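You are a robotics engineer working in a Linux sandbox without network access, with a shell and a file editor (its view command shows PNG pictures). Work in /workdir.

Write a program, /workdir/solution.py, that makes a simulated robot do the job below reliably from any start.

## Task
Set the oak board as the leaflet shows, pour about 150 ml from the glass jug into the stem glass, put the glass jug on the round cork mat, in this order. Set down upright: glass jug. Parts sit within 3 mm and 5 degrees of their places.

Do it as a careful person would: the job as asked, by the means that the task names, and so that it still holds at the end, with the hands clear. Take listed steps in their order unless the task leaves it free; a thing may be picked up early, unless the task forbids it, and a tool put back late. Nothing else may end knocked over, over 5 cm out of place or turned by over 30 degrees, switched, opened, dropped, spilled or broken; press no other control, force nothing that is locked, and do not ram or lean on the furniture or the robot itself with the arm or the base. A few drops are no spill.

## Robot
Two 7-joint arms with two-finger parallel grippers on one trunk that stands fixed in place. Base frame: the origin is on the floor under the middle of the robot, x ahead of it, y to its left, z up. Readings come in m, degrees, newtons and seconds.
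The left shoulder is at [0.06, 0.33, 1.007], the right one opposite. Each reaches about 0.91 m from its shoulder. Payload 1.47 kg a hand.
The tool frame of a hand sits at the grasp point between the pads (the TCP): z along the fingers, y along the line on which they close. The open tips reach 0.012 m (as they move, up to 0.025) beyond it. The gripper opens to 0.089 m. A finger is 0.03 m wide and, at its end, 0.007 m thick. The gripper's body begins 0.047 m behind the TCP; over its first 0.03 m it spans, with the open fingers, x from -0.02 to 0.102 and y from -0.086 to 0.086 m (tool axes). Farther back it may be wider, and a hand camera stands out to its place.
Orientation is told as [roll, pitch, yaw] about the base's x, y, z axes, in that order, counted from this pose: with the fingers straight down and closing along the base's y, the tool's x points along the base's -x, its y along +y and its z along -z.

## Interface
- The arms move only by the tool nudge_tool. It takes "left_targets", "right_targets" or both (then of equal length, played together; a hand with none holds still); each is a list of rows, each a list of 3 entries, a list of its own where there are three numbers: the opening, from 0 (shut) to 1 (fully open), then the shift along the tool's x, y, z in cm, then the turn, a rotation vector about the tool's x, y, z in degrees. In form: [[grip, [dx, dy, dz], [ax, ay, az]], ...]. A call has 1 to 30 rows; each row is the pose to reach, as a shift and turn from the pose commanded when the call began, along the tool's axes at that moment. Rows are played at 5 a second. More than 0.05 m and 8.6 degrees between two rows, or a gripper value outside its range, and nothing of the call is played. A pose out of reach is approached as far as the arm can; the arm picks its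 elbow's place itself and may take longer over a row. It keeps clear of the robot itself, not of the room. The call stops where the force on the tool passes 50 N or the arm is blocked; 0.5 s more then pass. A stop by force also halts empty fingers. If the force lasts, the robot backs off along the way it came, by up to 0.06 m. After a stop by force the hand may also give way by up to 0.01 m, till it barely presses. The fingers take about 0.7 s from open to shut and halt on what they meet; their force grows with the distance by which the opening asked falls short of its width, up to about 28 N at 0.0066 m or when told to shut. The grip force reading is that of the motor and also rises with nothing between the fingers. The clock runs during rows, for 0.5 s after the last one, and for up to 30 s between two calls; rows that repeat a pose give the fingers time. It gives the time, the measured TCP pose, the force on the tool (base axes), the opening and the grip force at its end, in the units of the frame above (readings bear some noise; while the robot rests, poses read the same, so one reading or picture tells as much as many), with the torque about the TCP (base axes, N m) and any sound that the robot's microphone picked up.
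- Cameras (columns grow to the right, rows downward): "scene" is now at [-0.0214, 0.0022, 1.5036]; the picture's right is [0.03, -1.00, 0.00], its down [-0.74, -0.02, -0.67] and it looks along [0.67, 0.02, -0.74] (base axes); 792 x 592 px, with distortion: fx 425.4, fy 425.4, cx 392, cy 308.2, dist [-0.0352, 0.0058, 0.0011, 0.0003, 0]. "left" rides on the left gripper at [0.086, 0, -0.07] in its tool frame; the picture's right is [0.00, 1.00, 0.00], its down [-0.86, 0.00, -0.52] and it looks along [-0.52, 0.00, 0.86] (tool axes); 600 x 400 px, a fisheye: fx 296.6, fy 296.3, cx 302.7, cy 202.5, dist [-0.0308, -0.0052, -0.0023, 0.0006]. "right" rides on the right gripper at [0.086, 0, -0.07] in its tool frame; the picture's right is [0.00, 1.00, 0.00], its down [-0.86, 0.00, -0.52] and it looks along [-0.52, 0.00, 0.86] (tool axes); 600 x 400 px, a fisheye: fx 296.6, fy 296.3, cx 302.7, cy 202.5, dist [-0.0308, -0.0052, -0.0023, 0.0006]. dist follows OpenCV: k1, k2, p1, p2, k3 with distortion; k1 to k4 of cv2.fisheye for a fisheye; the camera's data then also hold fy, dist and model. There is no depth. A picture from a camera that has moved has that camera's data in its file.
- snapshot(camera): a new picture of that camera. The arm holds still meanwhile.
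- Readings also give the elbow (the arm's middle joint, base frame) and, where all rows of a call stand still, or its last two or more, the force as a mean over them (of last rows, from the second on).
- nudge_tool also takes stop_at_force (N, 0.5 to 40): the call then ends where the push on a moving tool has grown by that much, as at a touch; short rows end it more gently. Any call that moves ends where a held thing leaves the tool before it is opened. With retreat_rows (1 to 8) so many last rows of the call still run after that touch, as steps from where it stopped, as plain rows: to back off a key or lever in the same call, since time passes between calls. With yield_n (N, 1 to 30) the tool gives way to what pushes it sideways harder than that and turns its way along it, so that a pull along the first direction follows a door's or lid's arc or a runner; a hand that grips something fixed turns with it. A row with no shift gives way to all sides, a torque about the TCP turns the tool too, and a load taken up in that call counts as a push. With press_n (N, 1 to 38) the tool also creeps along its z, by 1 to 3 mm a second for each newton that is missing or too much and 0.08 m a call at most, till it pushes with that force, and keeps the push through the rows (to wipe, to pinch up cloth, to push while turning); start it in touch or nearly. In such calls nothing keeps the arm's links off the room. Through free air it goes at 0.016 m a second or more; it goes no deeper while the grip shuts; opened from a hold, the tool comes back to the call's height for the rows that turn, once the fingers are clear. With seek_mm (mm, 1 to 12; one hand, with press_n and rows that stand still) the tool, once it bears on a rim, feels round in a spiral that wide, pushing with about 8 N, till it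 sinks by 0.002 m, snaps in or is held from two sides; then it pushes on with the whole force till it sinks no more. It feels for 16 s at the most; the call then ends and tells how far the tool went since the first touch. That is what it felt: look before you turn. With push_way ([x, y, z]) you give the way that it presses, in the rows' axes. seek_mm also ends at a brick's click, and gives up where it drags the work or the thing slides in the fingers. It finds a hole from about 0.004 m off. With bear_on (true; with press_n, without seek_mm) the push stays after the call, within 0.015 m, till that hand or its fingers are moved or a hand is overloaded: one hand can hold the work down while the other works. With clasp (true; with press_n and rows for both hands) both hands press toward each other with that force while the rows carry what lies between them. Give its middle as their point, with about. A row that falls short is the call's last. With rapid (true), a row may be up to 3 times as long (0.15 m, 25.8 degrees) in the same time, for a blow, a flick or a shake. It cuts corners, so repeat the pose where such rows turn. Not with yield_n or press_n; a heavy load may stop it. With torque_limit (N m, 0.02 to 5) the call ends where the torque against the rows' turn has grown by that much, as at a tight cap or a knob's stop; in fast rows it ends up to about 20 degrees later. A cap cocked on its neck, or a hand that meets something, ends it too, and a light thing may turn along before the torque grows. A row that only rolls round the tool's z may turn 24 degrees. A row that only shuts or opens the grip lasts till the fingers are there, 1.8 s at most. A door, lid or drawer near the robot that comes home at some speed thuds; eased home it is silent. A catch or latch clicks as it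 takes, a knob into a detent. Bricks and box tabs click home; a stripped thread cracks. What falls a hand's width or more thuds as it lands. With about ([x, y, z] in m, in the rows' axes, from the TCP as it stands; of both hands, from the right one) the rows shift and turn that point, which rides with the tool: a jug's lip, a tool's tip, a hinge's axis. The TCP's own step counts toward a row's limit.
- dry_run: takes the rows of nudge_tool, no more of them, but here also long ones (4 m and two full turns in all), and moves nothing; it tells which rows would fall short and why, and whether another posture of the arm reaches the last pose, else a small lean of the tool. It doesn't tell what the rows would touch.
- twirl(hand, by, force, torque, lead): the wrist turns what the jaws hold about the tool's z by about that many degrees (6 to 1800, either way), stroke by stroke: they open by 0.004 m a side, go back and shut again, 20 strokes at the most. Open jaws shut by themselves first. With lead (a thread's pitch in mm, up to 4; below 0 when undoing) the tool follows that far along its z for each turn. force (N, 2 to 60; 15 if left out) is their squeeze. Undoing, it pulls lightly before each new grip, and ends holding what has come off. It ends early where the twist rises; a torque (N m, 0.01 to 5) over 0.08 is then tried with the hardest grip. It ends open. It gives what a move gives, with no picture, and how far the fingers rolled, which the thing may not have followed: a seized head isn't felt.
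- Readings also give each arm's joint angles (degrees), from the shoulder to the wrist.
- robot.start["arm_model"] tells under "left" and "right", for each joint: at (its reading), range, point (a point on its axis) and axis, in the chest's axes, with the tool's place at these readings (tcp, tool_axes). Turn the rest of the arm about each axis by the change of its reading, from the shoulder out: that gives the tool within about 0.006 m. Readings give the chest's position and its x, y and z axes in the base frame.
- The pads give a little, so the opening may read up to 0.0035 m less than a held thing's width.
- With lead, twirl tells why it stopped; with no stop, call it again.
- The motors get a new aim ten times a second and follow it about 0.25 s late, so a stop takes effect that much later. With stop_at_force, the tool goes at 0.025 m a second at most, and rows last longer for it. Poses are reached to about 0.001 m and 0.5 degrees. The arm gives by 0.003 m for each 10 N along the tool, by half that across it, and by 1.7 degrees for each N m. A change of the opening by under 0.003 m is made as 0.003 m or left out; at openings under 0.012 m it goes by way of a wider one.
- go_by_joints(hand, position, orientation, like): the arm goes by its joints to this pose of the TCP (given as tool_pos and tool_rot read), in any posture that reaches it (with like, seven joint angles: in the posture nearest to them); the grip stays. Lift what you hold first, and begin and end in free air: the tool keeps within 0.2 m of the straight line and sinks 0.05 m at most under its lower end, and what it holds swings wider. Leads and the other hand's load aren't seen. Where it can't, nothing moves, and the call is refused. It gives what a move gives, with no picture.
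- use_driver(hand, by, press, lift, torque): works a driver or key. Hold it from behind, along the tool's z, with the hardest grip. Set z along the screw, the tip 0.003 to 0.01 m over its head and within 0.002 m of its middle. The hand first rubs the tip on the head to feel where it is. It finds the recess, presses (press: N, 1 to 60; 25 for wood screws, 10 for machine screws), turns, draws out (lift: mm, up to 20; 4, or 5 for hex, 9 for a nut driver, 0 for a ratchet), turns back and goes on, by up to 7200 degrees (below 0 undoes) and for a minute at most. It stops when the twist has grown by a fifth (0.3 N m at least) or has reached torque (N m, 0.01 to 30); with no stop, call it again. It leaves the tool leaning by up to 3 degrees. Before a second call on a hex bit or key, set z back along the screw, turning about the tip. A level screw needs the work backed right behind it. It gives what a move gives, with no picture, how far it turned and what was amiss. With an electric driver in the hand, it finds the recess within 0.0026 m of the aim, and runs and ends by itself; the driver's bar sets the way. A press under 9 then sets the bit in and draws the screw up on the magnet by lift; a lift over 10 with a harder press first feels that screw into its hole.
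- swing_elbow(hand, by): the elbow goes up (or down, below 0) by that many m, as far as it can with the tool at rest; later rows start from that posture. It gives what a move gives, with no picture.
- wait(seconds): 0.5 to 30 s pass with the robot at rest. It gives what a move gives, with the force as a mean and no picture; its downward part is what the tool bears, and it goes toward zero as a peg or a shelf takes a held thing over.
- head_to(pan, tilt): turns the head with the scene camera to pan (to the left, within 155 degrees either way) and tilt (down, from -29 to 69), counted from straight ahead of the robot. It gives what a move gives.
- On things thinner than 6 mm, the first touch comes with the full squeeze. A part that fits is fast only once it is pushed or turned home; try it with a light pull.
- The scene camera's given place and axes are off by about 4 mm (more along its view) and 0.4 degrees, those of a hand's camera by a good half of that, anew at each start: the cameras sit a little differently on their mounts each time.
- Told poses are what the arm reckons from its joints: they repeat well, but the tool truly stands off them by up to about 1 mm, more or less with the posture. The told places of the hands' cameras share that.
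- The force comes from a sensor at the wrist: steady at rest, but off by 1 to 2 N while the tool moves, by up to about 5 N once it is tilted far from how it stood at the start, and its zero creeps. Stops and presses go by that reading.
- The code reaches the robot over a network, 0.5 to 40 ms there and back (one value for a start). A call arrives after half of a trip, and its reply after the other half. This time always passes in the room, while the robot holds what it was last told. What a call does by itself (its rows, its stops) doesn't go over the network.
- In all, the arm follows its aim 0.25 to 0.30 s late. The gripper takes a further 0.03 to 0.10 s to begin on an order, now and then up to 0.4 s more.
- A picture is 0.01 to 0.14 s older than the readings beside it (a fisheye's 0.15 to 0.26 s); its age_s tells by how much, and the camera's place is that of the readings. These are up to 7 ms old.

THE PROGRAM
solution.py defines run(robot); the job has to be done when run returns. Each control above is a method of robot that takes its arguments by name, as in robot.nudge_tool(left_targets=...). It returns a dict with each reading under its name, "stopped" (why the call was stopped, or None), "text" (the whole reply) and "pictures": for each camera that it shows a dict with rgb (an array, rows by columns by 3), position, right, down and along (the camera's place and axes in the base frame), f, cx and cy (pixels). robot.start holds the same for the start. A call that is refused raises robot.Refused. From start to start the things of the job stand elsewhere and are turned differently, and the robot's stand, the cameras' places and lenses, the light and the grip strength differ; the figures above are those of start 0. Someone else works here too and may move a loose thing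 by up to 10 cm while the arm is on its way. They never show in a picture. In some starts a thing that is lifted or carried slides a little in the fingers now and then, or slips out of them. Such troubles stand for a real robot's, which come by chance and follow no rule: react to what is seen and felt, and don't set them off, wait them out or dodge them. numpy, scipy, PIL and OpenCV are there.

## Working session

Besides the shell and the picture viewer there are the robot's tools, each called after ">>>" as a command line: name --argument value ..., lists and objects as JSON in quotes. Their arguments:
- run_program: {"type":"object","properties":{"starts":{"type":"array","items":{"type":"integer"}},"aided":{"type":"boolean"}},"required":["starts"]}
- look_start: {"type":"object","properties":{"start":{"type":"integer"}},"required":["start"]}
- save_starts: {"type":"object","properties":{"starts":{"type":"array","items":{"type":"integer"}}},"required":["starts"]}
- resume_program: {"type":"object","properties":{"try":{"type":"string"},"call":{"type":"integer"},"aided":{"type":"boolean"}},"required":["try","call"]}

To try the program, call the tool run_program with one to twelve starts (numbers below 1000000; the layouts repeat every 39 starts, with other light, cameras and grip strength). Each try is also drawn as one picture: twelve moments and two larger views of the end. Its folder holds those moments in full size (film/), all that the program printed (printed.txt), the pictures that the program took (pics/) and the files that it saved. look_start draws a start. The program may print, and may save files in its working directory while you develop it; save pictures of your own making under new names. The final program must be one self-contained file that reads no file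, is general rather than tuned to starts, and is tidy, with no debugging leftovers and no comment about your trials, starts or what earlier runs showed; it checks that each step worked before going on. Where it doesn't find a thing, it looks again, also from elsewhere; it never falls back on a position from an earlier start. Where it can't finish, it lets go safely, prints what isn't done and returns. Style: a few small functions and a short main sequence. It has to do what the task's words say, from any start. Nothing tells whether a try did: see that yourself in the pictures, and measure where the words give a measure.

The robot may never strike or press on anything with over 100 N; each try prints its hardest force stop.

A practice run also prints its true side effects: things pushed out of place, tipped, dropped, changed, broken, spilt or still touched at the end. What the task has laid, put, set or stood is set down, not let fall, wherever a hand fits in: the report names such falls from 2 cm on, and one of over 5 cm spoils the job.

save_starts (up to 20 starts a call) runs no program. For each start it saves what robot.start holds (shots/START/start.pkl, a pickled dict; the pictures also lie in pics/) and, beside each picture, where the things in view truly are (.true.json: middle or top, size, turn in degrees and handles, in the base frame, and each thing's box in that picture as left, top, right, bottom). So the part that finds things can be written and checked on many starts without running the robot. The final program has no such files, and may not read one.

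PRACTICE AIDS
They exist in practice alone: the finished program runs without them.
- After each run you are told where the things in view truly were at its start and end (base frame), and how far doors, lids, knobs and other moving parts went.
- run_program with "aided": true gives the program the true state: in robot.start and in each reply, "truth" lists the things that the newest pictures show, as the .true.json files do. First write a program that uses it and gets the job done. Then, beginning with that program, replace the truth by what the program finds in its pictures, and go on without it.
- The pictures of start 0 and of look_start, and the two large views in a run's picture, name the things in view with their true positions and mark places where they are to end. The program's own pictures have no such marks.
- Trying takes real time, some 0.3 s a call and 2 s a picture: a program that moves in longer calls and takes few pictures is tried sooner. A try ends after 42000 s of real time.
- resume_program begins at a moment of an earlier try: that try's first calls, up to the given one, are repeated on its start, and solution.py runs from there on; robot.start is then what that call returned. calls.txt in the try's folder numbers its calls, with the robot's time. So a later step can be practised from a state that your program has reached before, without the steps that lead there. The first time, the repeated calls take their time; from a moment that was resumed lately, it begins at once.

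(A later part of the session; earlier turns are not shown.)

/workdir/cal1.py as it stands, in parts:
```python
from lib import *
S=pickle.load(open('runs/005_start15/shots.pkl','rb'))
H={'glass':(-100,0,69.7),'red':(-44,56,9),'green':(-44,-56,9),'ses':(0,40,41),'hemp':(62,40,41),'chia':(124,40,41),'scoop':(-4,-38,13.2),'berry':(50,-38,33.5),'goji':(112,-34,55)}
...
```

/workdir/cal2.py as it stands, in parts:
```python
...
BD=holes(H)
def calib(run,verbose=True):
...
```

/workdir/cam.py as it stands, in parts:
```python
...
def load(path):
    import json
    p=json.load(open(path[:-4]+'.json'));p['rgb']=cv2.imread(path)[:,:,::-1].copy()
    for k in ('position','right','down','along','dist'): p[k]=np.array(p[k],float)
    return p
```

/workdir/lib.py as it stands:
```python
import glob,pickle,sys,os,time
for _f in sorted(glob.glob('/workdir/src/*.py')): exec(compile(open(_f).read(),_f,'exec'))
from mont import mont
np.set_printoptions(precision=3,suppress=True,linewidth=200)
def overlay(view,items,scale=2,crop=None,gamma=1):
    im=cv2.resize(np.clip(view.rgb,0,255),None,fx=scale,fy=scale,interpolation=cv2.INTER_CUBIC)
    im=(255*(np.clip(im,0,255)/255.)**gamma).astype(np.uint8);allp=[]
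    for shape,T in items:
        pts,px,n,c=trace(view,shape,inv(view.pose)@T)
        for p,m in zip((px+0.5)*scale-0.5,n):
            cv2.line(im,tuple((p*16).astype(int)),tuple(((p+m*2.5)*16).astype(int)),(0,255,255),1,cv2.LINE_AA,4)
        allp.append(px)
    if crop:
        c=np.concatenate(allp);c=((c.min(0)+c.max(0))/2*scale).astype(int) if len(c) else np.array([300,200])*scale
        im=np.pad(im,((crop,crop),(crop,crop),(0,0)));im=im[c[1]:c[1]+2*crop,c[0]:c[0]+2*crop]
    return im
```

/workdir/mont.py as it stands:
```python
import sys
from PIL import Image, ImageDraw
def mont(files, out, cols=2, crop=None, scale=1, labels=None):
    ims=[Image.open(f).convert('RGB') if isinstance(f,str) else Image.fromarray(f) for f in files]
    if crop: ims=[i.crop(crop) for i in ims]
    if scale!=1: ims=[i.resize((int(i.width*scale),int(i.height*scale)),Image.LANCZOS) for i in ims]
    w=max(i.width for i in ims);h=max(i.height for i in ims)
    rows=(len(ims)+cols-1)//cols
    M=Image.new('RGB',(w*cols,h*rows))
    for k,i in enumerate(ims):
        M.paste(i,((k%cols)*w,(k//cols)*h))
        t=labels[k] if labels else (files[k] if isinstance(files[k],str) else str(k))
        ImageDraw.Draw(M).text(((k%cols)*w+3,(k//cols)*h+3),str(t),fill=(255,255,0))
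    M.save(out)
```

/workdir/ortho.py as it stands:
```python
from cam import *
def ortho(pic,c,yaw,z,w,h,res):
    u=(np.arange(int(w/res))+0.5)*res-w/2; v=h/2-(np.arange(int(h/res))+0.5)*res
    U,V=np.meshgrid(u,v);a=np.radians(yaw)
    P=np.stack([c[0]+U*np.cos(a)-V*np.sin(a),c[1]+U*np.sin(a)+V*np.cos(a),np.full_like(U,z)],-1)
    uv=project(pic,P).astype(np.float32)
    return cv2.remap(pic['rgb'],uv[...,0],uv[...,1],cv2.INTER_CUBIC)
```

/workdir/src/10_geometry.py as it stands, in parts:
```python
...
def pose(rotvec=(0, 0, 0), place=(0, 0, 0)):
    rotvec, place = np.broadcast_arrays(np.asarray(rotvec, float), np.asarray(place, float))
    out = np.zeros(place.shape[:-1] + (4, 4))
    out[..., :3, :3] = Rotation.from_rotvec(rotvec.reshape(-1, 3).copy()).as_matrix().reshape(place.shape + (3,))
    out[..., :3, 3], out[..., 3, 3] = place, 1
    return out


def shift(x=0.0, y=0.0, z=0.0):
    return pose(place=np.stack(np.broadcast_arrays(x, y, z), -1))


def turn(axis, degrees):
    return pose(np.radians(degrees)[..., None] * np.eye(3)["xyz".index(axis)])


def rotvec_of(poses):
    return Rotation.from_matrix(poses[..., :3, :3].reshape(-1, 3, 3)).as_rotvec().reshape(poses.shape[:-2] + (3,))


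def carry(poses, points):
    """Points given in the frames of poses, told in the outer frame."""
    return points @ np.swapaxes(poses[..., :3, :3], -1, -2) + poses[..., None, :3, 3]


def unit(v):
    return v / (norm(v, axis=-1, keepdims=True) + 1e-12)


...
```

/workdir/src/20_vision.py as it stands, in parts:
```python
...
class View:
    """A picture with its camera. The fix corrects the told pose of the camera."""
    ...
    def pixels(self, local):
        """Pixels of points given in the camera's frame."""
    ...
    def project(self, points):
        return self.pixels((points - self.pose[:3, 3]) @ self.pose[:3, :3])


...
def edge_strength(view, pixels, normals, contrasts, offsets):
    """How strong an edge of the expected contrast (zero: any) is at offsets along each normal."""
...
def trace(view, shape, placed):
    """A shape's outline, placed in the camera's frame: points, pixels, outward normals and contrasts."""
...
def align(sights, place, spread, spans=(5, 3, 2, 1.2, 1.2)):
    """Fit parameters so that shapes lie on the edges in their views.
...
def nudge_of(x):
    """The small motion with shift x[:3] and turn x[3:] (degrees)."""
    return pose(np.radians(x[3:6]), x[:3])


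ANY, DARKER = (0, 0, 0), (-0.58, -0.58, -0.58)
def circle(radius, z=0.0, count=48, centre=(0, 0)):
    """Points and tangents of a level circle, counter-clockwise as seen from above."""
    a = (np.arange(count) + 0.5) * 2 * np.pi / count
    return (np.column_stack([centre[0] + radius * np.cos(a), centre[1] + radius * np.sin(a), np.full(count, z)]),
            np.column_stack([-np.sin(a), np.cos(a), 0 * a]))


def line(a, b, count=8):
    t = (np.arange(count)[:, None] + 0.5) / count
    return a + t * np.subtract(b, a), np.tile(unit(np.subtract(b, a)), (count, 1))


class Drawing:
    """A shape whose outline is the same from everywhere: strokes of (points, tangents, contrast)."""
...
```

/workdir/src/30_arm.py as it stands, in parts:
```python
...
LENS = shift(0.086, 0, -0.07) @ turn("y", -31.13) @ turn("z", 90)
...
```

View /workdir/v/a.png

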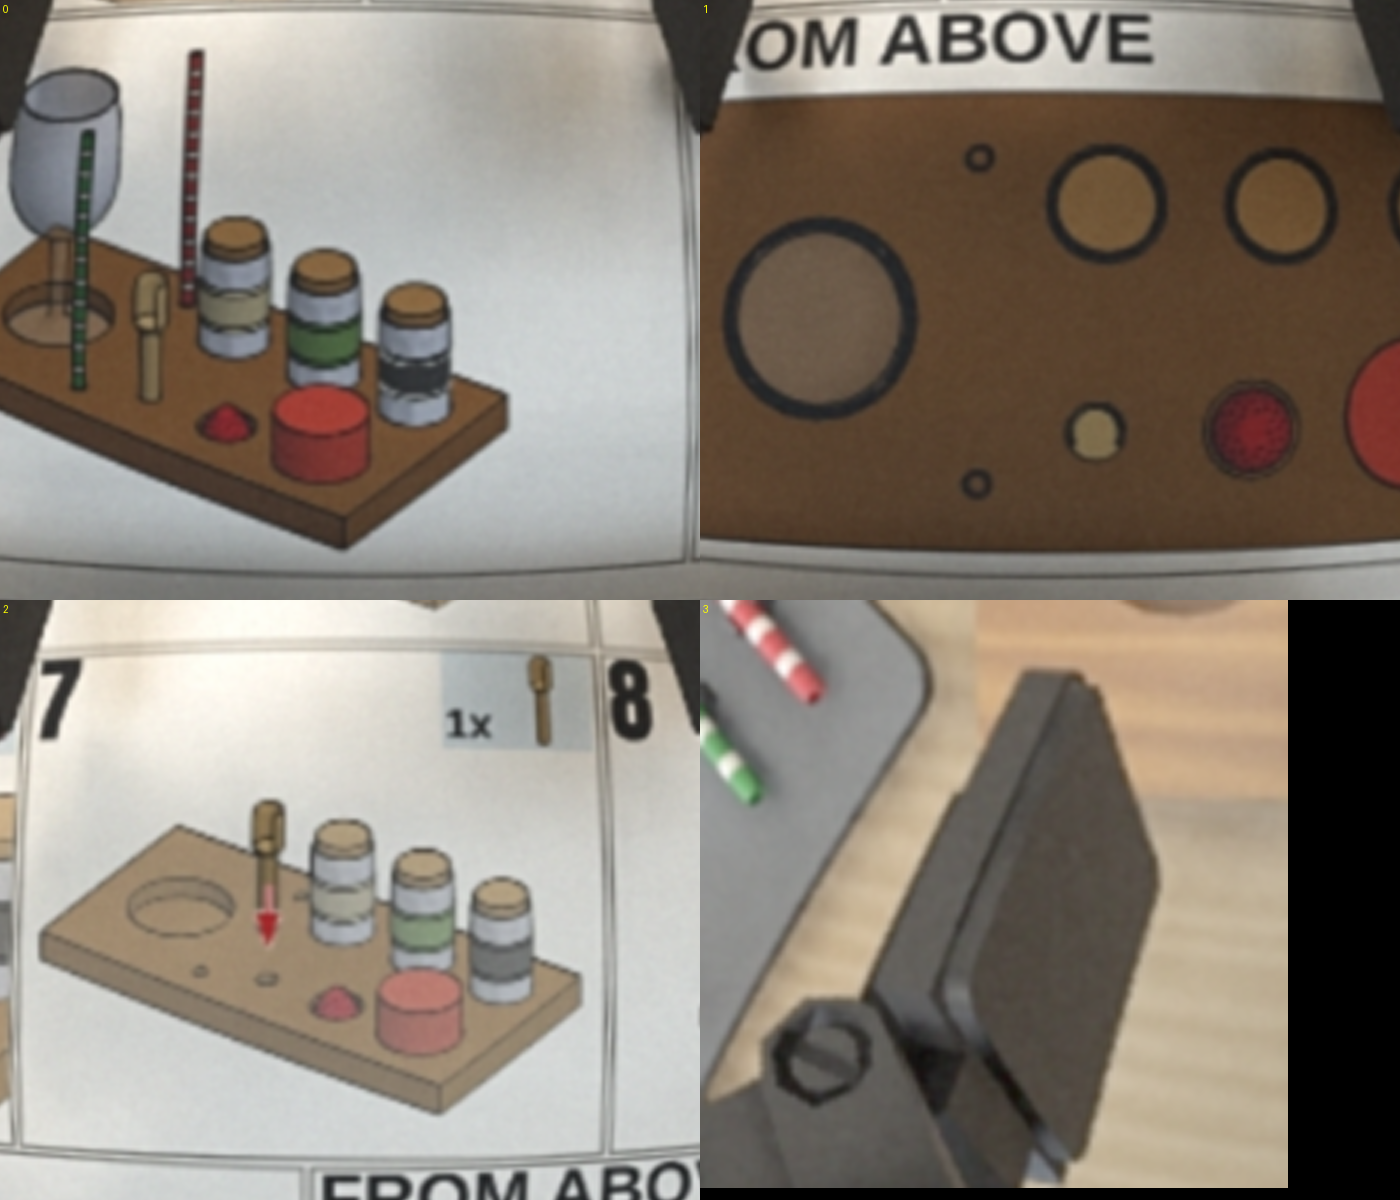

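```bash
cd /workdir
cat > cal3.py <<'E'
from cal2 import *
np.set_printoptions(precision=2)
def camposes(run):
    V,B,F=calib(run,False);out=[]
    for v in V:
        if v.tag!='board': continue
        y,sh=align([(v,BD)],lambda x,v,s:inv(v.pose)@B@nudge_of(x),[0.01]*3+[2]*3,(4,2,1.2,1.2,1.2))
        v.meas=inv(v.pose)@B@nudge_of(y);out.append(v)
    return V,out,B
def solve(W,B,base):
    def res(x):
        r=[]
        for v in W:
            E=inv(B@nudge_of(np.r_[x[6:9],0,0,x[9]]))@base(v)@nudge_of(x[:6])@v.meas
            r.append(np.r_[E[:3,3]*1000,np.degrees(rotvec_of(E))*3])
        return np.ravel(r)
    s=least_squares(res,np.zeros(10),x_scale=[1e-3]*3+[0.1]*3+[1e-3]*3+[0.1]);return s.x,s.fun.reshape(-1,6)
if __name__=='__main__':
  for run in ('005_start15','006_start15','006_start14','006_start21'):
    V,W,B=camposes(run)
    for side in ('left','right'):
        Ws=[v for v in W if v.side==side]
        D=np.array([1000*(v.told[:3,3]-(v.tool@LENS)[:3,3]) for v in V if v.side==side])
        print(run,side,'told-tool base',D.mean(0),D.std(0))
        for nm,base in (('told',lambda v:v.told),('tool',lambda v:v.tool@LENS)):
            x,r=solve(Ws,B,base)
            print('  ',nm,'fix',x[:3]*1000,x[3:6],'board',1000*(B@shift(*x[6:9]))[:3,3],'rms',r.std(0))
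E
python3 cal3.py
```

```text
005_start15 left told-tool base [-0.71 -1.1   0.33] [0.27 0.34 0.28]
   told fix [ 1.59 -0.7  -1.61] [-0.21  0.06 -0.01] board [569.2    9.95 764.53] rms [0.39 0.44 0.67 0.2  0.34 0.17]
   tool fix [ 1.54 -0.23 -1.57] [-0.23  0.04 -0.09] board [570.04  11.1  764.33] rms [0.47 0.52 0.63 0.17 0.4  0.17]
005_start15 right told-tool base [-0.32 -0.03  0.21] [0.39 0.31 0.22]
   told fix [-0.83  0.85 -2.87] [-0.06  0.12  0.13] board [568.46  10.78 764.52] rms [0.49 0.25 0.26 0.18 0.11 0.18]
   tool fix [-0.85  1.23 -2.48] [-0.09  0.12  0.02] board [568.87  10.72 764.29] rms [0.32 0.19 0.28 0.15 0.06 0.14]
006_start15 left told-tool base [-0.74 -1.1   0.4 ] [0.23 0.29 0.25]
   told fix [ 1.8  -0.85 -1.94] [-0.22  0.05  0.07] board [568.99  10.05 765.05] rms [0.43 0.4  0.27 0.2  0.18 0.16]
   tool fix [ 1.83 -0.39 -2.25] [-0.21  0.07 -0.01] board [569.81  11.33 765.05] rms [0.49 0.46 0.32 0.22 0.23 0.23]
006_start15 right told-tool base [-0.07  0.08  0.02] [0.38 0.28 0.28]
   told fix [-1.06  0.65 -2.02] [-0.1   0.1  -0.03] board [568.9   10.98 763.91] rms [0.12 0.14 0.09 0.22 0.17 0.09]
   tool fix [-1.04  1.17 -1.98] [-0.12  0.09 -0.08] board [569.18  11.12 764.07] rms [0.09 0.12 0.17 0.18 0.22 0.16]
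006_start14 left told-tool base [-0.49  1.41  0.43] [0.39 0.14 0.32]
   told fix [-0.32  1.07 -1.87] [-0.14 -0.12 -0.23] board [667.53 -24.55 763.9 ] rms [0.19 0.19 0.11 0.23 0.18 0.17]
   tool fix [-0.22  1.51 -1.93] [-0.14 -0.13 -0.19] board [668.11 -26.   763.78] rms [0.21 0.19 0.15 0.24 0.17 0.14]
006_start14 right told-tool base [ 0.13 -0.04  0.11] [0.29 0.27 0.25]
   told fix [ 0.66  0.75 -3.41] [-0.11  0.2   0.22] board [667.99 -26.84 764.1 ] rms [0.14 0.11 0.14 0.22 0.12 0.08]
   tool fix [ 0.8   1.07 -3.08] [-0.11  0.17  0.29] board [668.02 -26.75 763.75] rms [0.08 0.16 0.18 0.25 0.09 0.09]
006_start21 left told-tool base [-0.27 -1.58  0.39] [0.4  0.19 0.38]
   told fix [1.49 1.12 0.24] [-0.14  0.15 -0.3 ] board [777.63  63.08 764.33] rms [0.18 0.12 0.11 0.1  0.11 0.1 ]
   tool fix [1.53 1.64 0.43] [-0.12  0.13 -0.24] board [777.82  64.35 763.83] rms [0.28 0.21 0.19 0.06 0.1  0.13]
006_start21 right told-tool base [-0.32  0.03  0.11] [0.26 0.25 0.28]
   told fix [ 0.65 -1.17  0.39] [-0.13  0.16 -0.28] board [777.99  63.97 764.12] rms [0.16 0.21 0.14 0.29 0.09 0.14]
   tool fix [ 0.65 -0.84  0.56] [-0.14  0.15 -0.27] board [778.3   63.87 763.86] rms [0.07 0.1  0.07 0.26 0.13 0.16]
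```

```bash
cd /workdir
cat > cal4.py <<'E'
from cal3 import *
sets=[]
for run in ('006_start15','006_start14','006_start21'):
    V,W,B=camposes(run)
    for side in ('left','right'):
        x,r=solve([v for v in W if v.side==side],B,lambda v:v.tool@LENS)
        sets.append(([v for v in V if v.side==side],LENS@nudge_of(x[:6])))
w=0.0444;t=0.012
E0=[((0.015,w+0.0065,t),(0.015,w+0.003,t)),((0.011,w,t),(-0.011,w,t)),((-0.015,w,t-0.004),(-0.015,w,t-0.034)),((0.015,w+0.007,t-0.012),(0.015,w+0.007,t-0.002)),((0.015,w+0.008,t-0.034),(0.015,w+0.008,t-0.019))]
def fingers(E):
    st=[]
    for a,b in E:
        n=int(norm(np.subtract(a,b))/0.001)
        st.append((*line(a,b,n),DARKER));st.append((*line(np.multiply(b,(1,-1,1)),np.multiply(a,(1,-1,1)),n),DARKER))
    return Drawing(st,0.2)
E=[list(map(np.array,e)) for e in E0]
offs=np.arange(-5,5.01,0.1)
for it in range(3):
  for k,e in enumerate(E):
    out=[]
    ax=np.array([0,0,1.]) if k<2 else np.array([0,1.,0])
    for Vs,M in sets:
        F=fingers([e]);d=[]
        for v in Vs:
            pts,px,n,c=trace(v,F,inv(M))
            if len(pts)<len(F.parts[0]): continue
            s=edge_strength(v,px,n,c,offs);d.append(offs[s.argmax(1)])
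        d=np.median(d,0);mv=ax*np.where((pts[:,1:2]<0)&(ax[1]>0),-1,1)
        J=np.sum((v.pixels(carry(inv(M),pts+mv*0.001))-px)*n,1);d=d/J;h=len(d)//2
        tt=(np.arange(h)+0.5)/h
        out.append([np.polyval(np.polyfit(tt,d[:h],1 if k else 0),[0,1]),np.polyval(np.polyfit(tt,d[h:][::-1],1 if k else 0),[0,1])])
    out=np.array(out);m=out.mean((0,1));e[0]=e[0]+ax*m[0]/1000;e[1]=e[1]+ax*m[1]/1000
    if it==2: print(k,e[0]*1000,e[1]*1000,out.mean(2).ravel())
F=fingers(E)
for Vs,M in sets:
    for sub in (Vs[:1],Vs[1:2],Vs):
        x,sh=align([(v,F) for v in sub],lambda x,v,s:inv(LENS@nudge_of(x)),[0.002]*3+[0.2/np.sqrt(len(sub))]*3,(8,5,3,2,1.2,1.2))
        D=LENS@nudge_of(x)@inv(M);print(len(sub),'err at tcp',D[:3,3]*1000,np.degrees(rotvec_of(D)),round(sh,2))
mont([overlay(sets[0][0][4],[(F,sets[0][0][4].pose@inv(sets[0][1]))],3,gamma=0.6)[700:1100,350:1450]],'v/a.png',1)
E
python3 cal4.py
```

```text
0 [15.   50.9  10.52] [15.   47.4  10.52] [ 0.14 -0.06 -0.27 -0.3  -0.12 -0.41  0.29  0.21 -0.08 -0.06  0.23  0.5 ]
1 [11.   44.4  10.38] [-11.   44.4  10.3] [-0.73 -0.36 -0.24  0.08 -0.31 -0.21  0.06  0.84 -0.16  0.49  0.    0.48]
2 [-15.    44.75   8.  ] [-15.    44.73 -22.  ] [ 0.28  0.02  0.03 -0.16  0.13 -0.07  0.11 -0.3   0.11 -0.31  0.17 -0.01]
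3 [15.   52.12  0.  ] [15.   52.06 10.  ] [ 0.5   0.21  0.03 -0.15  0.01 -0.22  0.1  -0.26  0.18 -0.32  0.08 -0.05]
4 [ 15.   53.1 -22. ] [15.   53.02 -7.  ] [ 0.75  0.05 -0.09 -0.05 -0.04 -0.26  0.19 -0.29  0.21 -0.61  0.18 -0.1 ]
1 err at tcp [-0.42 -0.15  0.56] [-0.08  0.17  0.01] 0.93
1 err at tcp [-0.4  -0.15  0.51] [-0.06  0.18  0.03] 0.85
13 err at tcp [-0.4  -0.14  0.51] [-0.04  0.18  0.04] 0.93
1 err at tcp [ 0.13 -0.04  0.12] [0.11 0.07 0.12] 0.92
1 err at tcp [ 0.1  -0.02  0.09] [0.12 0.08 0.11] 0.78
9 err at tcp [ 0.15 -0.02  0.09] [0.09 0.1  0.11] 0.91
1 err at tcp [ 0.09 -0.08  0.26] [-0.15  0.1   0.04] 0.91
1 err at tcp [ 0.12 -0.09  0.21] [-0.12  0.09  0.07] 0.9
7 err at tcp [ 0.11 -0.08  0.23] [-0.14  0.12  0.04] 0.93
1 err at tcp [ 0.12 -0.21 -0.38] [ 0.08  0.09 -0.02] 0.94
1 err at tcp [ 0.15 -0.2  -0.41] [ 0.09  0.07 -0.03] 0.84
7 err at tcp [ 0.14 -0.2  -0.43] [ 0.08  0.11 -0.02] 0.93
1 err at tcp [ 0.19 -0.19 -0.13] [-0.01  0.07  0.13] 0.93
1 err at tcp [ 0.18 -0.15 -0.24] [-0.02  0.07  0.14] 0.91
5 err at tcp [ 0.17 -0.16 -0.2 ] [0.01 0.09 0.16] 0.93
1 err at tcp [-0.05 -0.06 -0.22] [0.11 0.14 0.14] 0.92
1 err at tcp [-0.15 -0.03 -0.32] [0.06 0.13 0.15] 0.84
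6 err at tcp [-0.06 -0.04 -0.25] [0.1  0.13 0.16] 0.91
```

View /workdir/v/a.png

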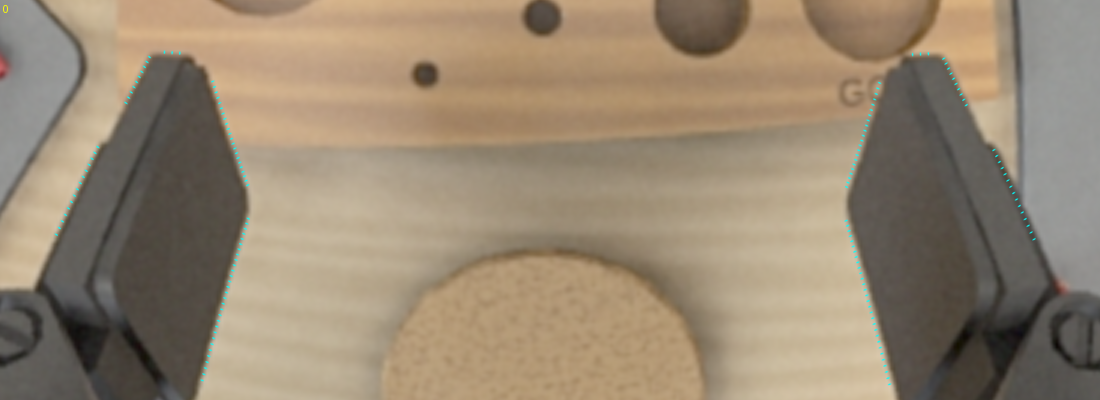

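```bash
cd /workdir
cat > meas.py <<'E'
from lib import *
S=pickle.load(open('runs/005_start15/shots.pkl','rb'))
FIX={'left':nudge_of([0.0018,-0.00085,-0.0019,-0.22,0.05,0.05]),'right':nudge_of([-0.00106,0.00065,-0.002,-0.1,0.1,-0.03])}
V=[]
for s in S:
    v=View(s['pic'],FIX[s['side']]);v.side=s['side'];v.tag=s['tag']
    if v.side=='left': v.pose=shift(0,0.001,-0.0007)@v.pose
    V.append(v)
def side(v,T,w,z0,z1,res,gamma=0.8,gain=1,xdir=None):
    e=(inv(T)@v.pose)[:3,3];a=np.arctan2(e[1],e[0])+np.pi/2 if xdir is None else xdir
    u,z=np.meshgrid(np.arange(-w,w,res),np.arange(z1,z0,-res))
    P=np.stack([u*np.cos(a),u*np.sin(a),z],-1)
    px=v.project(carry(T,P)).astype(np.float32)
    im=cv2.remap(v.rgb,px,None,cv2.INTER_CUBIC);m=im.mean((0,1));im=m+(im-m)*gain
    im=np.uint8(255*(np.clip(im,0,255)/255)**gamma)
    for k in np.arange(np.ceil(z0*100),z1*100):
        y=int((z1-k/100)/res);cv2.putText(im,str(int(k*10)),(0,y+4),0,0.4,(255,255,0))
        for j in np.arange(-int(w*100),int(w*100)+1): cv2.circle(im,(int((w+j/100)/res),y),1,(0,255,255),-1)
    return im
if __name__=='__main__':
    jug=np.array([0.388,0.341])+0.0145*np.array([np.cos(np.radians(53)),np.sin(np.radians(53))])
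    J=shift(*jug,0.748)@turn('z',53)
    SC=shift(0.375,-0.268,0.762)@turn('x',95)@shift(z=-0.046)
    mont([side(V[14],shift(0.409,-0.179,0.748),0.03,-0.01,0.095,0.0002),side(V[21],shift(0.535,-0.263,0.748),0.03,-0.01,0.095,0.0002),side(V[23],shift(0.393,-0.388,0.748),0.03,-0.01,0.095,0.0002),side(V[14],shift(0.447,-0.275,0.748),0.03,-0.01,0.095,0.0002),side(V[17],SC,0.03,-0.01,0.095,0.0002),side(V[19],SC,0.03,-0.01,0.095,0.0002)],'v/a.png',6)
    ST=shift(0.529,0.327,0.759)@turn('z',53)@turn('y',90)@shift(z=-0.095)
    mont([side(V[27],shift(0.469,0.448,0.748),0.05,-0.02,0.2,0.0003,gain=1.5),side(V[25],shift(0.469,0.448,0.748),0.05,-0.02,0.2,0.0003,gain=2),side(V[25],J,0.05,-0.02,0.2,0.0003,gain=2),side(V[24],J@shift(z=0.12)@turn('y',90),0.05,-0.11,0.11,0.0003,gain=2,xdir=np.pi/2),side(V[29],ST,0.05,-0.02,0.2,0.0003)],'v/b.png',5)
E
python3 meas.py
```

```text
(no output)
```

View /workdir/v/a.png

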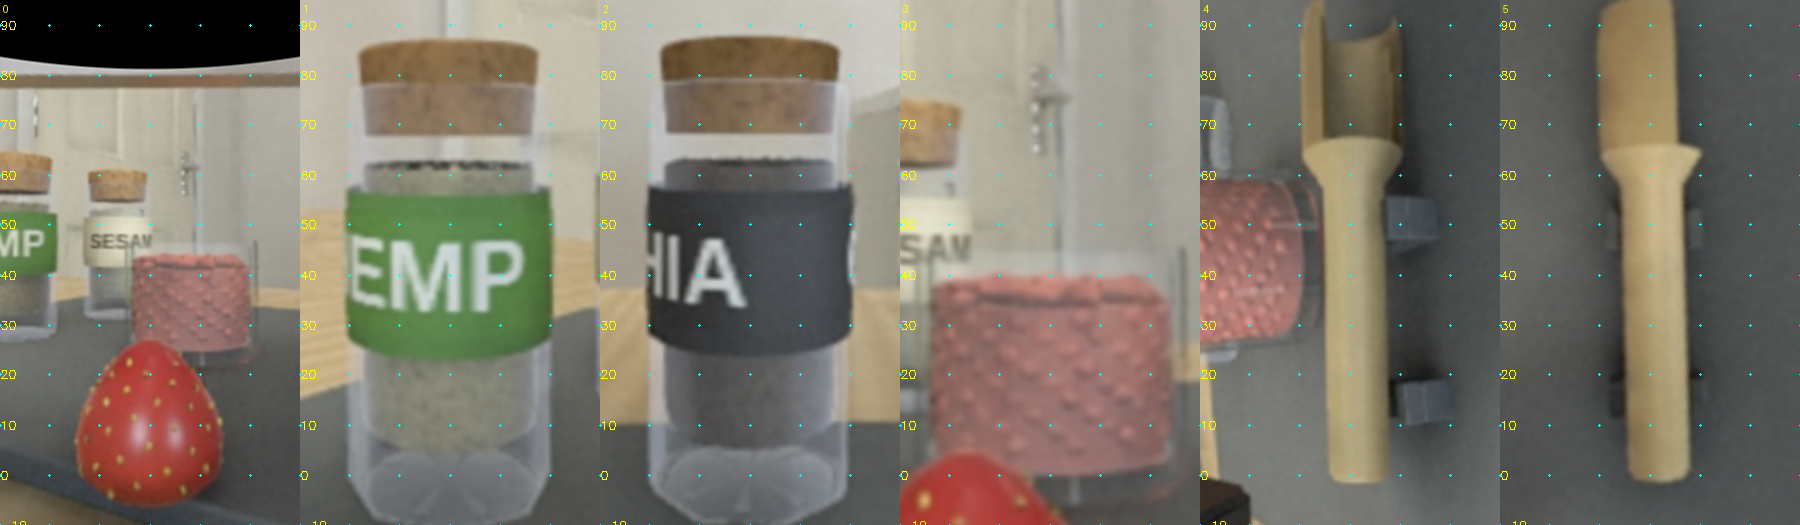

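View /workdir/v/b.png

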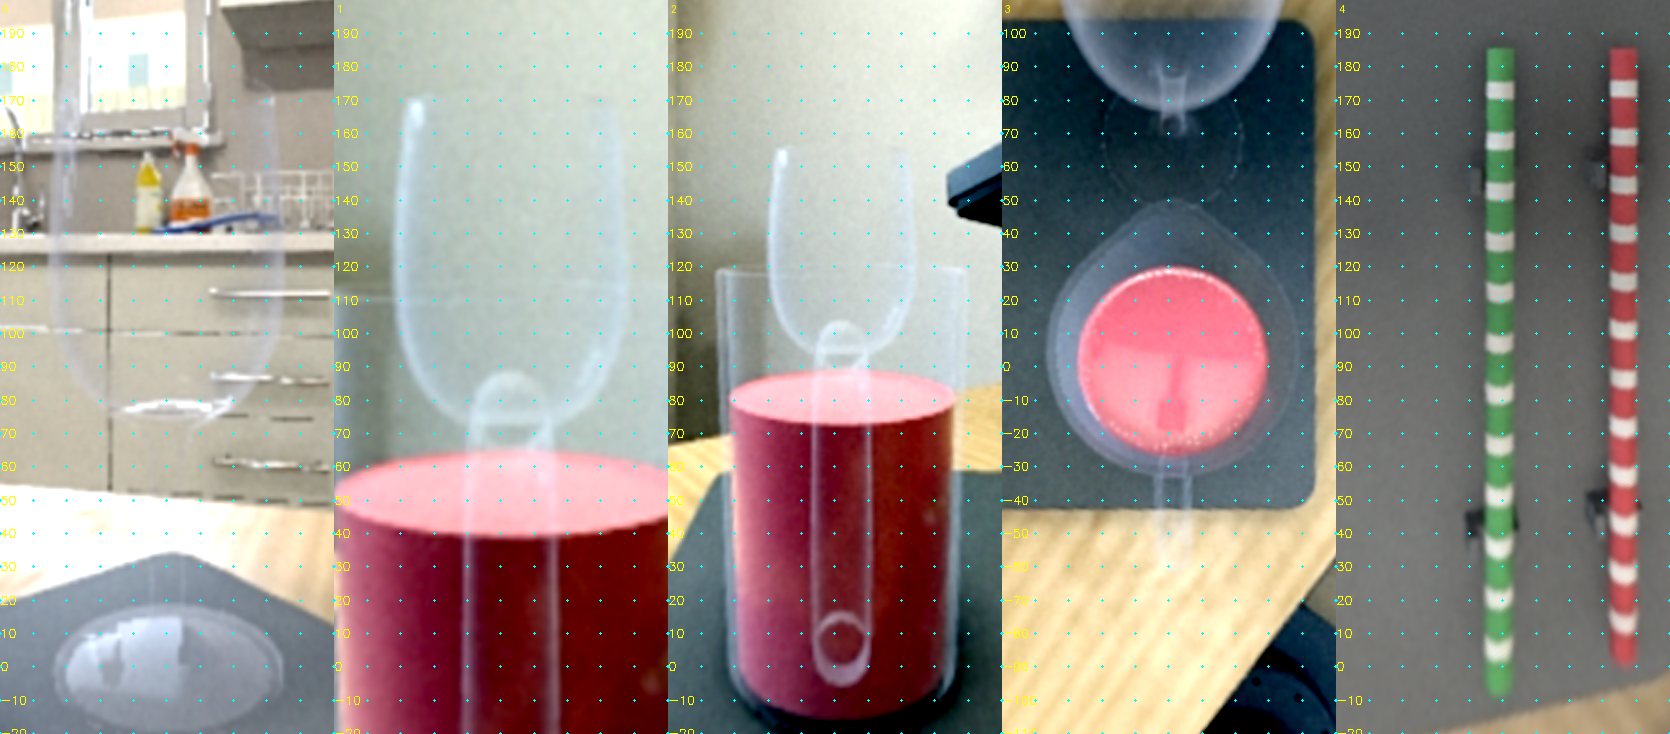

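```bash
cd /workdir
cat >> src/20_vision.py <<'E'

class Lathe:
    """A shape turned about z. Bands are (profile of (z, radius) in mm, contrast); rings are
    (z, radius, facing), where facing is 1 or -1 for an end, 0 for a line on the side, 2 if seen through glass."""

    def __init__(self, bands, rings=(), faint=0.08):
        self.faint, sides, loops = faint, [], []
        for profile, contrast in bands:
            z, radius = np.transpose(profile) / 1000
            run = np.r_[0, np.cumsum(np.hypot(np.diff(z), np.diff(radius)))]
            at = np.arange(0.001, run[-1], 0.002) + [[0], [-0.001], [0.001]]
            z, radius = np.interp(at, run, z), np.interp(at, run, radius)
            slope = (radius[2] - radius[1]) / (z[2] - z[1])
            sides.append(np.column_stack([z[0], radius[0], slope, np.tile(contrast, (len(slope), 1))]))
        for z, radius, facing in rings:
            points, tangents = circle(radius / 1000, z / 1000, int(2 * radius))
            loops.append(np.column_stack([points, tangents, np.full(len(points), facing)]))
        self.sides, self.loops = np.vstack(sides), np.vstack(loops or [np.zeros((0, 7))])

    def outline(self, eye):
        z, radius, slope = self.sides[:, :3].T
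        cosine = (radius + slope * (eye[2] - z)) / (np.hypot(*eye[:2]) + 1e-9)
        shown = np.abs(cosine) < 1
        strokes = []
        for side in (1, -1):
            a = np.arctan2(eye[1], eye[0]) + side * np.arccos(cosine[shown])
            points = np.column_stack([radius[shown] * np.cos(a), radius[shown] * np.sin(a), z[shown]])
            outward = np.column_stack([np.cos(a), np.sin(a), -slope[shown]])
            strokes.append((points, unit(np.cross(eye - points, outward)), self.sides[shown, 3:]))
        points, tangents, facing = self.loops[:, :3], self.loops[:, 3:6], self.loops[:, 6]
        sight = unit(eye - points)
        shown = (np.sum(sight[:, :2] * unit(points[:, :2]), 1) > 0.15) | (facing * sight[:, 2] > 0.15) | (facing == 2)
        strokes.append((points[shown], tangents[shown], 0 * points[shown]))
        return [np.concatenate(part) for part in zip(*strokes)]

E
cat > meas2.py <<'E'
from meas import *
BLUER=(-0.6,0,0.8);REDDER=(0.8,-0.6,0)
def fitT(shape,Vs,T,spread=[0.002]*3+[0.01]*3,mid=0):
    x,sh=align([(v,shape) for v in Vs],lambda x,v,s:inv(v.pose)@T@shift(z=mid)@nudge_of(x)@shift(z=-mid),spread)
    return T@shift(z=mid)@nudge_of(x)@shift(z=-mid),x,sh
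def profile(Vs,T,prof,contrast,span=4):
    out=[]
    sh=Lathe([(prof,contrast)]);Z=[];D=[];W=[]
    offs=np.arange(-span,span+.01,0.1)
    for v in Vs:
        P=inv(v.pose)@T;pts,px,n,c=trace(v,sh,P);s=edge_strength(v,px,n,c,offs)
        J=np.sum((v.pixels(carry(P,pts+0.001*unit(pts*[1,1,0])))-px)*n,1)
        Z+=list(pts[:,2]*1000);D+=list(offs[s.argmax(1)]/J+1000*norm(pts[:,:2],axis=1))
    Z,D=np.round(Z,1),np.array(D)
    return [(float(z),round(float(np.median(D[Z==z])),1)) for z in np.unique(Z)]
def ring(Vs,T,z,r,facing,fixr=False):
    sh=Lathe([([(0,1),(2,1)],ANY)],[(0,r,facing)],0.03);sh.sides=sh.sides[:0]
    x,s=align([(v,sh) for v in Vs],lambda x,v,s:inv(v.pose)@T@shift(z=z/1000+x[0])@np.diag([1+x[1],1+x[1],1,1]),[0.003,1e-4 if fixr else 0.05],(3,2,1.2))
    return round(z+x[0]*1000,1),round(r*(1+x[1]),1),round(s,2)
bp=[(0,10.5),(3,13),(8,14.3),(14,13),(20,9.3),(25,4.5),(27,0.5)]
berry=Lathe([(bp,REDDER)])
Tb,x,sh=fitT(berry,V[14:17],shift(0.409,-0.179,0.748),[0.002,0.002,0.0003,.01,.01,.01]);print('berry',x,sh,profile(V[14:16],Tb,bp,REDDER))
jar=Lathe([([(29,20.3),(57,20.3)],ANY),([(70,17),(85,17.7)],ANY)],[(29,20.3,0),(57,20.3,0),(85,17.7,1)])
Vj=[V[i] for i in (21,14,20,17,10)]
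Tj,x,sh=fitT(jar,Vj,shift(0.535,-0.263,0.748));print('jar',x,sh,profile(Vj[:1],Tj,[(29,20.3),(57,20.3)],ANY)[::4],profile(Vj[:1],Tj,[(69,17),(85,17.7)],ANY),profile(Vj[:1],Tj,[(12,16.7),(26,16.7)],ANY,2))
print([ring(Vj,Tj,*r,True) for r in [(29,20.3,0),(57,20.3,0),(85,17.7,1),(69,17,0)]])
dish=Lathe([([(0,27),(44,27)],ANY),([(5,23.5),(36,23.5)],REDDER)],[(44,27,1),(0,27,-1)],0.05)
Vd=[V[i] for i in (14,17,20,19)]
Td,x,sh=fitT(dish,Vd,shift(0.447,-0.275,0.748));print('dish',x,sh,profile(Vd,Td,[(0,27),(44,27)],ANY,2.5)[::3],profile(Vd,Td,[(3,23.5),(40,23.5)],REDDER)[::2],ring(Vd,Td,44,27,1),ring(Vd,Td,0,27,-1))
gp=[(75,12),(80,19),(90,28),(100,32.5),(115,34.5),(130,34.5),(150,33),(170,31)]
glass=Lathe([(gp,BLUER),([(15,4.5),(70,4.5)],BLUER)],[(1,34,2)],0.02)
Vg=[V[i] for i in (24,25,26,27,28)]
Tg,x,sh=fitT(glass,Vg,shift(0.469,0.448,0.748));print('glass',x,sh,profile(Vg,Tg,gp,BLUER,3)[::3],profile(Vg,Tg,[(5,4.5),(73,4.5)],BLUER,2)[::4],ring(Vg,Tg,1,34,2))
jp=[(2,34.5),(120,37.5)];lp=[(6,31.5),(78,33.5)]
jug=Lathe([(jp,BLUER),(lp,REDDER)],[(120,37.5,2)],0.03);Vu=[V[i] for i in (24,25,26,28)]
Tu,x,sh=fitT(jug,Vu,shift(0.388,0.341,0.748)@turn('z',53)@shift(0.0195));print('jug',x,sh,profile(Vu,Tu,jp,BLUER,2)[::6],profile(Vu,Tu,lp,REDDER)[::4],ring(Vu,Tu,120,37.5,2),ring(Vu,Tu,81,33.5,2),ring(Vu[1:],Tu,4,31.5,0,True))
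Ts=shift(0.375,-0.268,0.762)@turn('x',95)@shift(z=-0.046)
sp=[(0,6),(57,6),(64,10)];scoop=Lathe([(sp,ANY)],[(0,6,-1)])
Ts,x,sh=fitT(scoop,V[17:20],Ts,[0.002]*3+[2,2,.01],0.04);print('scoop',x,sh,profile(V[17:20],Ts,sp,ANY)[::2])
mont([overlay(V[14],[(berry,Tb)],3,200),overlay(V[20],[(dish,Td)],2.5,200),overlay(V[28],[(glass,Tg)],1.7,200),overlay(V[25],[(jug,Tu),(glass,Tg)],1.7,200)],'v/a.png',4)
from ortho import ortho
P=lambda i:dict(S[i]['pic'],position=V[i].pose[:3,3],right=V[i].pose[:3,0],down=V[i].pose[:3,1],along=V[i].pose[:3,2])
from cam import load
mont([ortho(load('runs/003_start15/pics/032_right.png'),(0.465,-0.294),-88,0.748,0.3,0.3,0.0005),ortho(load('runs/003_start15/pics/030_left.png'),(0.48,0.364),53,0.748,0.3,0.3,0.0005)],'v/b.png',2)
E
python3 meas2.py
```

```text
berry [ 0. -0.  0.  0.  0.  0.] 0.6230428726224044 [(0.8, 12.2), (2.3, 13.7), (4.1, 14.3), (6.0, 14.5), (7.9, 14.5), (9.9, 13.9), (11.8, 13.6), (13.8, 13.3), (15.5, 12.1), (17.2, 11.1), (18.9, 10.0), (20.5, 8.8), (22.0, 7.6), (23.4, 6.4), (24.9, 4.9), (25.8, 3.1), (26.7, 1.1)]
jar [0.    0.    0.001 0.    0.    0.   ] 0.5838030903747208 [(30.0, 20.1), (38.0, 19.7), (46.0, 19.8), (54.0, 20.1)] [(70.0, 16.5), (72.0, 16.9), (74.0, 17.0), (76.0, 17.1), (78.0, 17.4), (80.0, 17.6), (82.0, 17.6), (84.0, 17.5)] [(13.0, 16.1), (15.0, 16.4), (17.0, 16.2), (19.0, 16.5), (21.0, 16.7), (23.0, 16.7), (25.0, 16.7)]
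[(np.float64(29.0), np.float64(20.3), np.float64(0.65)), (np.float64(57.1), np.float64(20.3), np.float64(0.7)), (np.float64(84.0), np.float64(17.7), np.float64(0.7)), (np.float64(67.3), np.float64(17.0), np.float64(0.63))]
dish [ 0. -0.  0.  0.  0.  0.] 0.5861919297244419 [(1.0, 27.5), (7.0, 27.0), (13.0, 27.3), (19.0, 27.1), (25.0, 26.6), (31.0, 26.9), (37.0, 27.0), (43.0, 26.9)] [(4.0, 23.4), (8.0, 23.5), (12.0, 23.7), (16.0, 23.8), (20.0, 23.8), (24.0, 23.6), (28.0, 23.8), (32.0, 23.6), (36.0, 23.3)] (np.float64(44.0), np.float64(27.0), np.float64(0.62)) (np.float64(-0.1), np.float64(27.0), np.float64(0.6))
glass [-0.001  0.     0.001  0.     0.    -0.   ] 0.34108326279113904 [(75.6, 14.6), (79.1, 21.4), (83.3, 24.1), (87.7, 28.7), (92.7, 30.2), (98.2, 32.6), (103.9, 33.3), (109.9, 34.3), (115.8, 35.3), (121.8, 34.6), (127.8, 34.7), (133.8, 34.5), (139.8, 33.6), (145.8, 33.4), (151.8, 32.8), (157.8, 32.5), (163.7, 32.2), (169.7, 31.6)] [(6.0, 3.2), (14.0, 2.7), (22.0, 4.6), (30.0, 5.3), (38.0, 3.4), (46.0, 5.0), (54.0, 4.5), (62.0, 5.1), (70.0, 3.3)] (np.float64(1.3), np.float64(34.4), np.float64(0.49))
jug [-0.003 -0.002 -0.    -0.    -0.    -0.   ] 0.36437205696759173 [(3.0, 33.6), (15.0, 34.0), (27.0, 34.3), (39.0, 34.9), (51.0, 35.5), (63.0, 36.2), (75.0, 36.5), (87.0, 36.8), (99.0, 37.3), (111.0, 37.8)] [(7.0, 31.1), (15.0, 31.3), (23.0, 31.3), (31.0, 31.6), (39.0, 31.6), (47.0, 32.1), (55.0, 32.8), (63.0, 32.9), (71.0, 32.9)] (np.float64(120.3), np.float64(36.0), np.float64(0.38)) (np.float64(82.0), np.float64(33.3), np.float64(0.52)) (np.float64(5.0), np.float64(31.5), np.float64(0.55))
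scoop [-0.001 -0.001  0.    -0.436  1.545 -0.   ] 0.9182659883307723 [(1.0, 5.7), (5.0, 5.9), (9.0, 6.1), (13.0, 6.0), (17.0, 6.1), (21.0, 6.1), (25.0, 6.1), (29.0, 6.0), (33.0, 6.0), (37.0, 6.0), (41.0, 6.0), (45.0, 6.0), (49.0, 5.9), (53.0, 6.0), (57.0, 6.0), (60.5, 7.9), (63.9, 10.0)]
```

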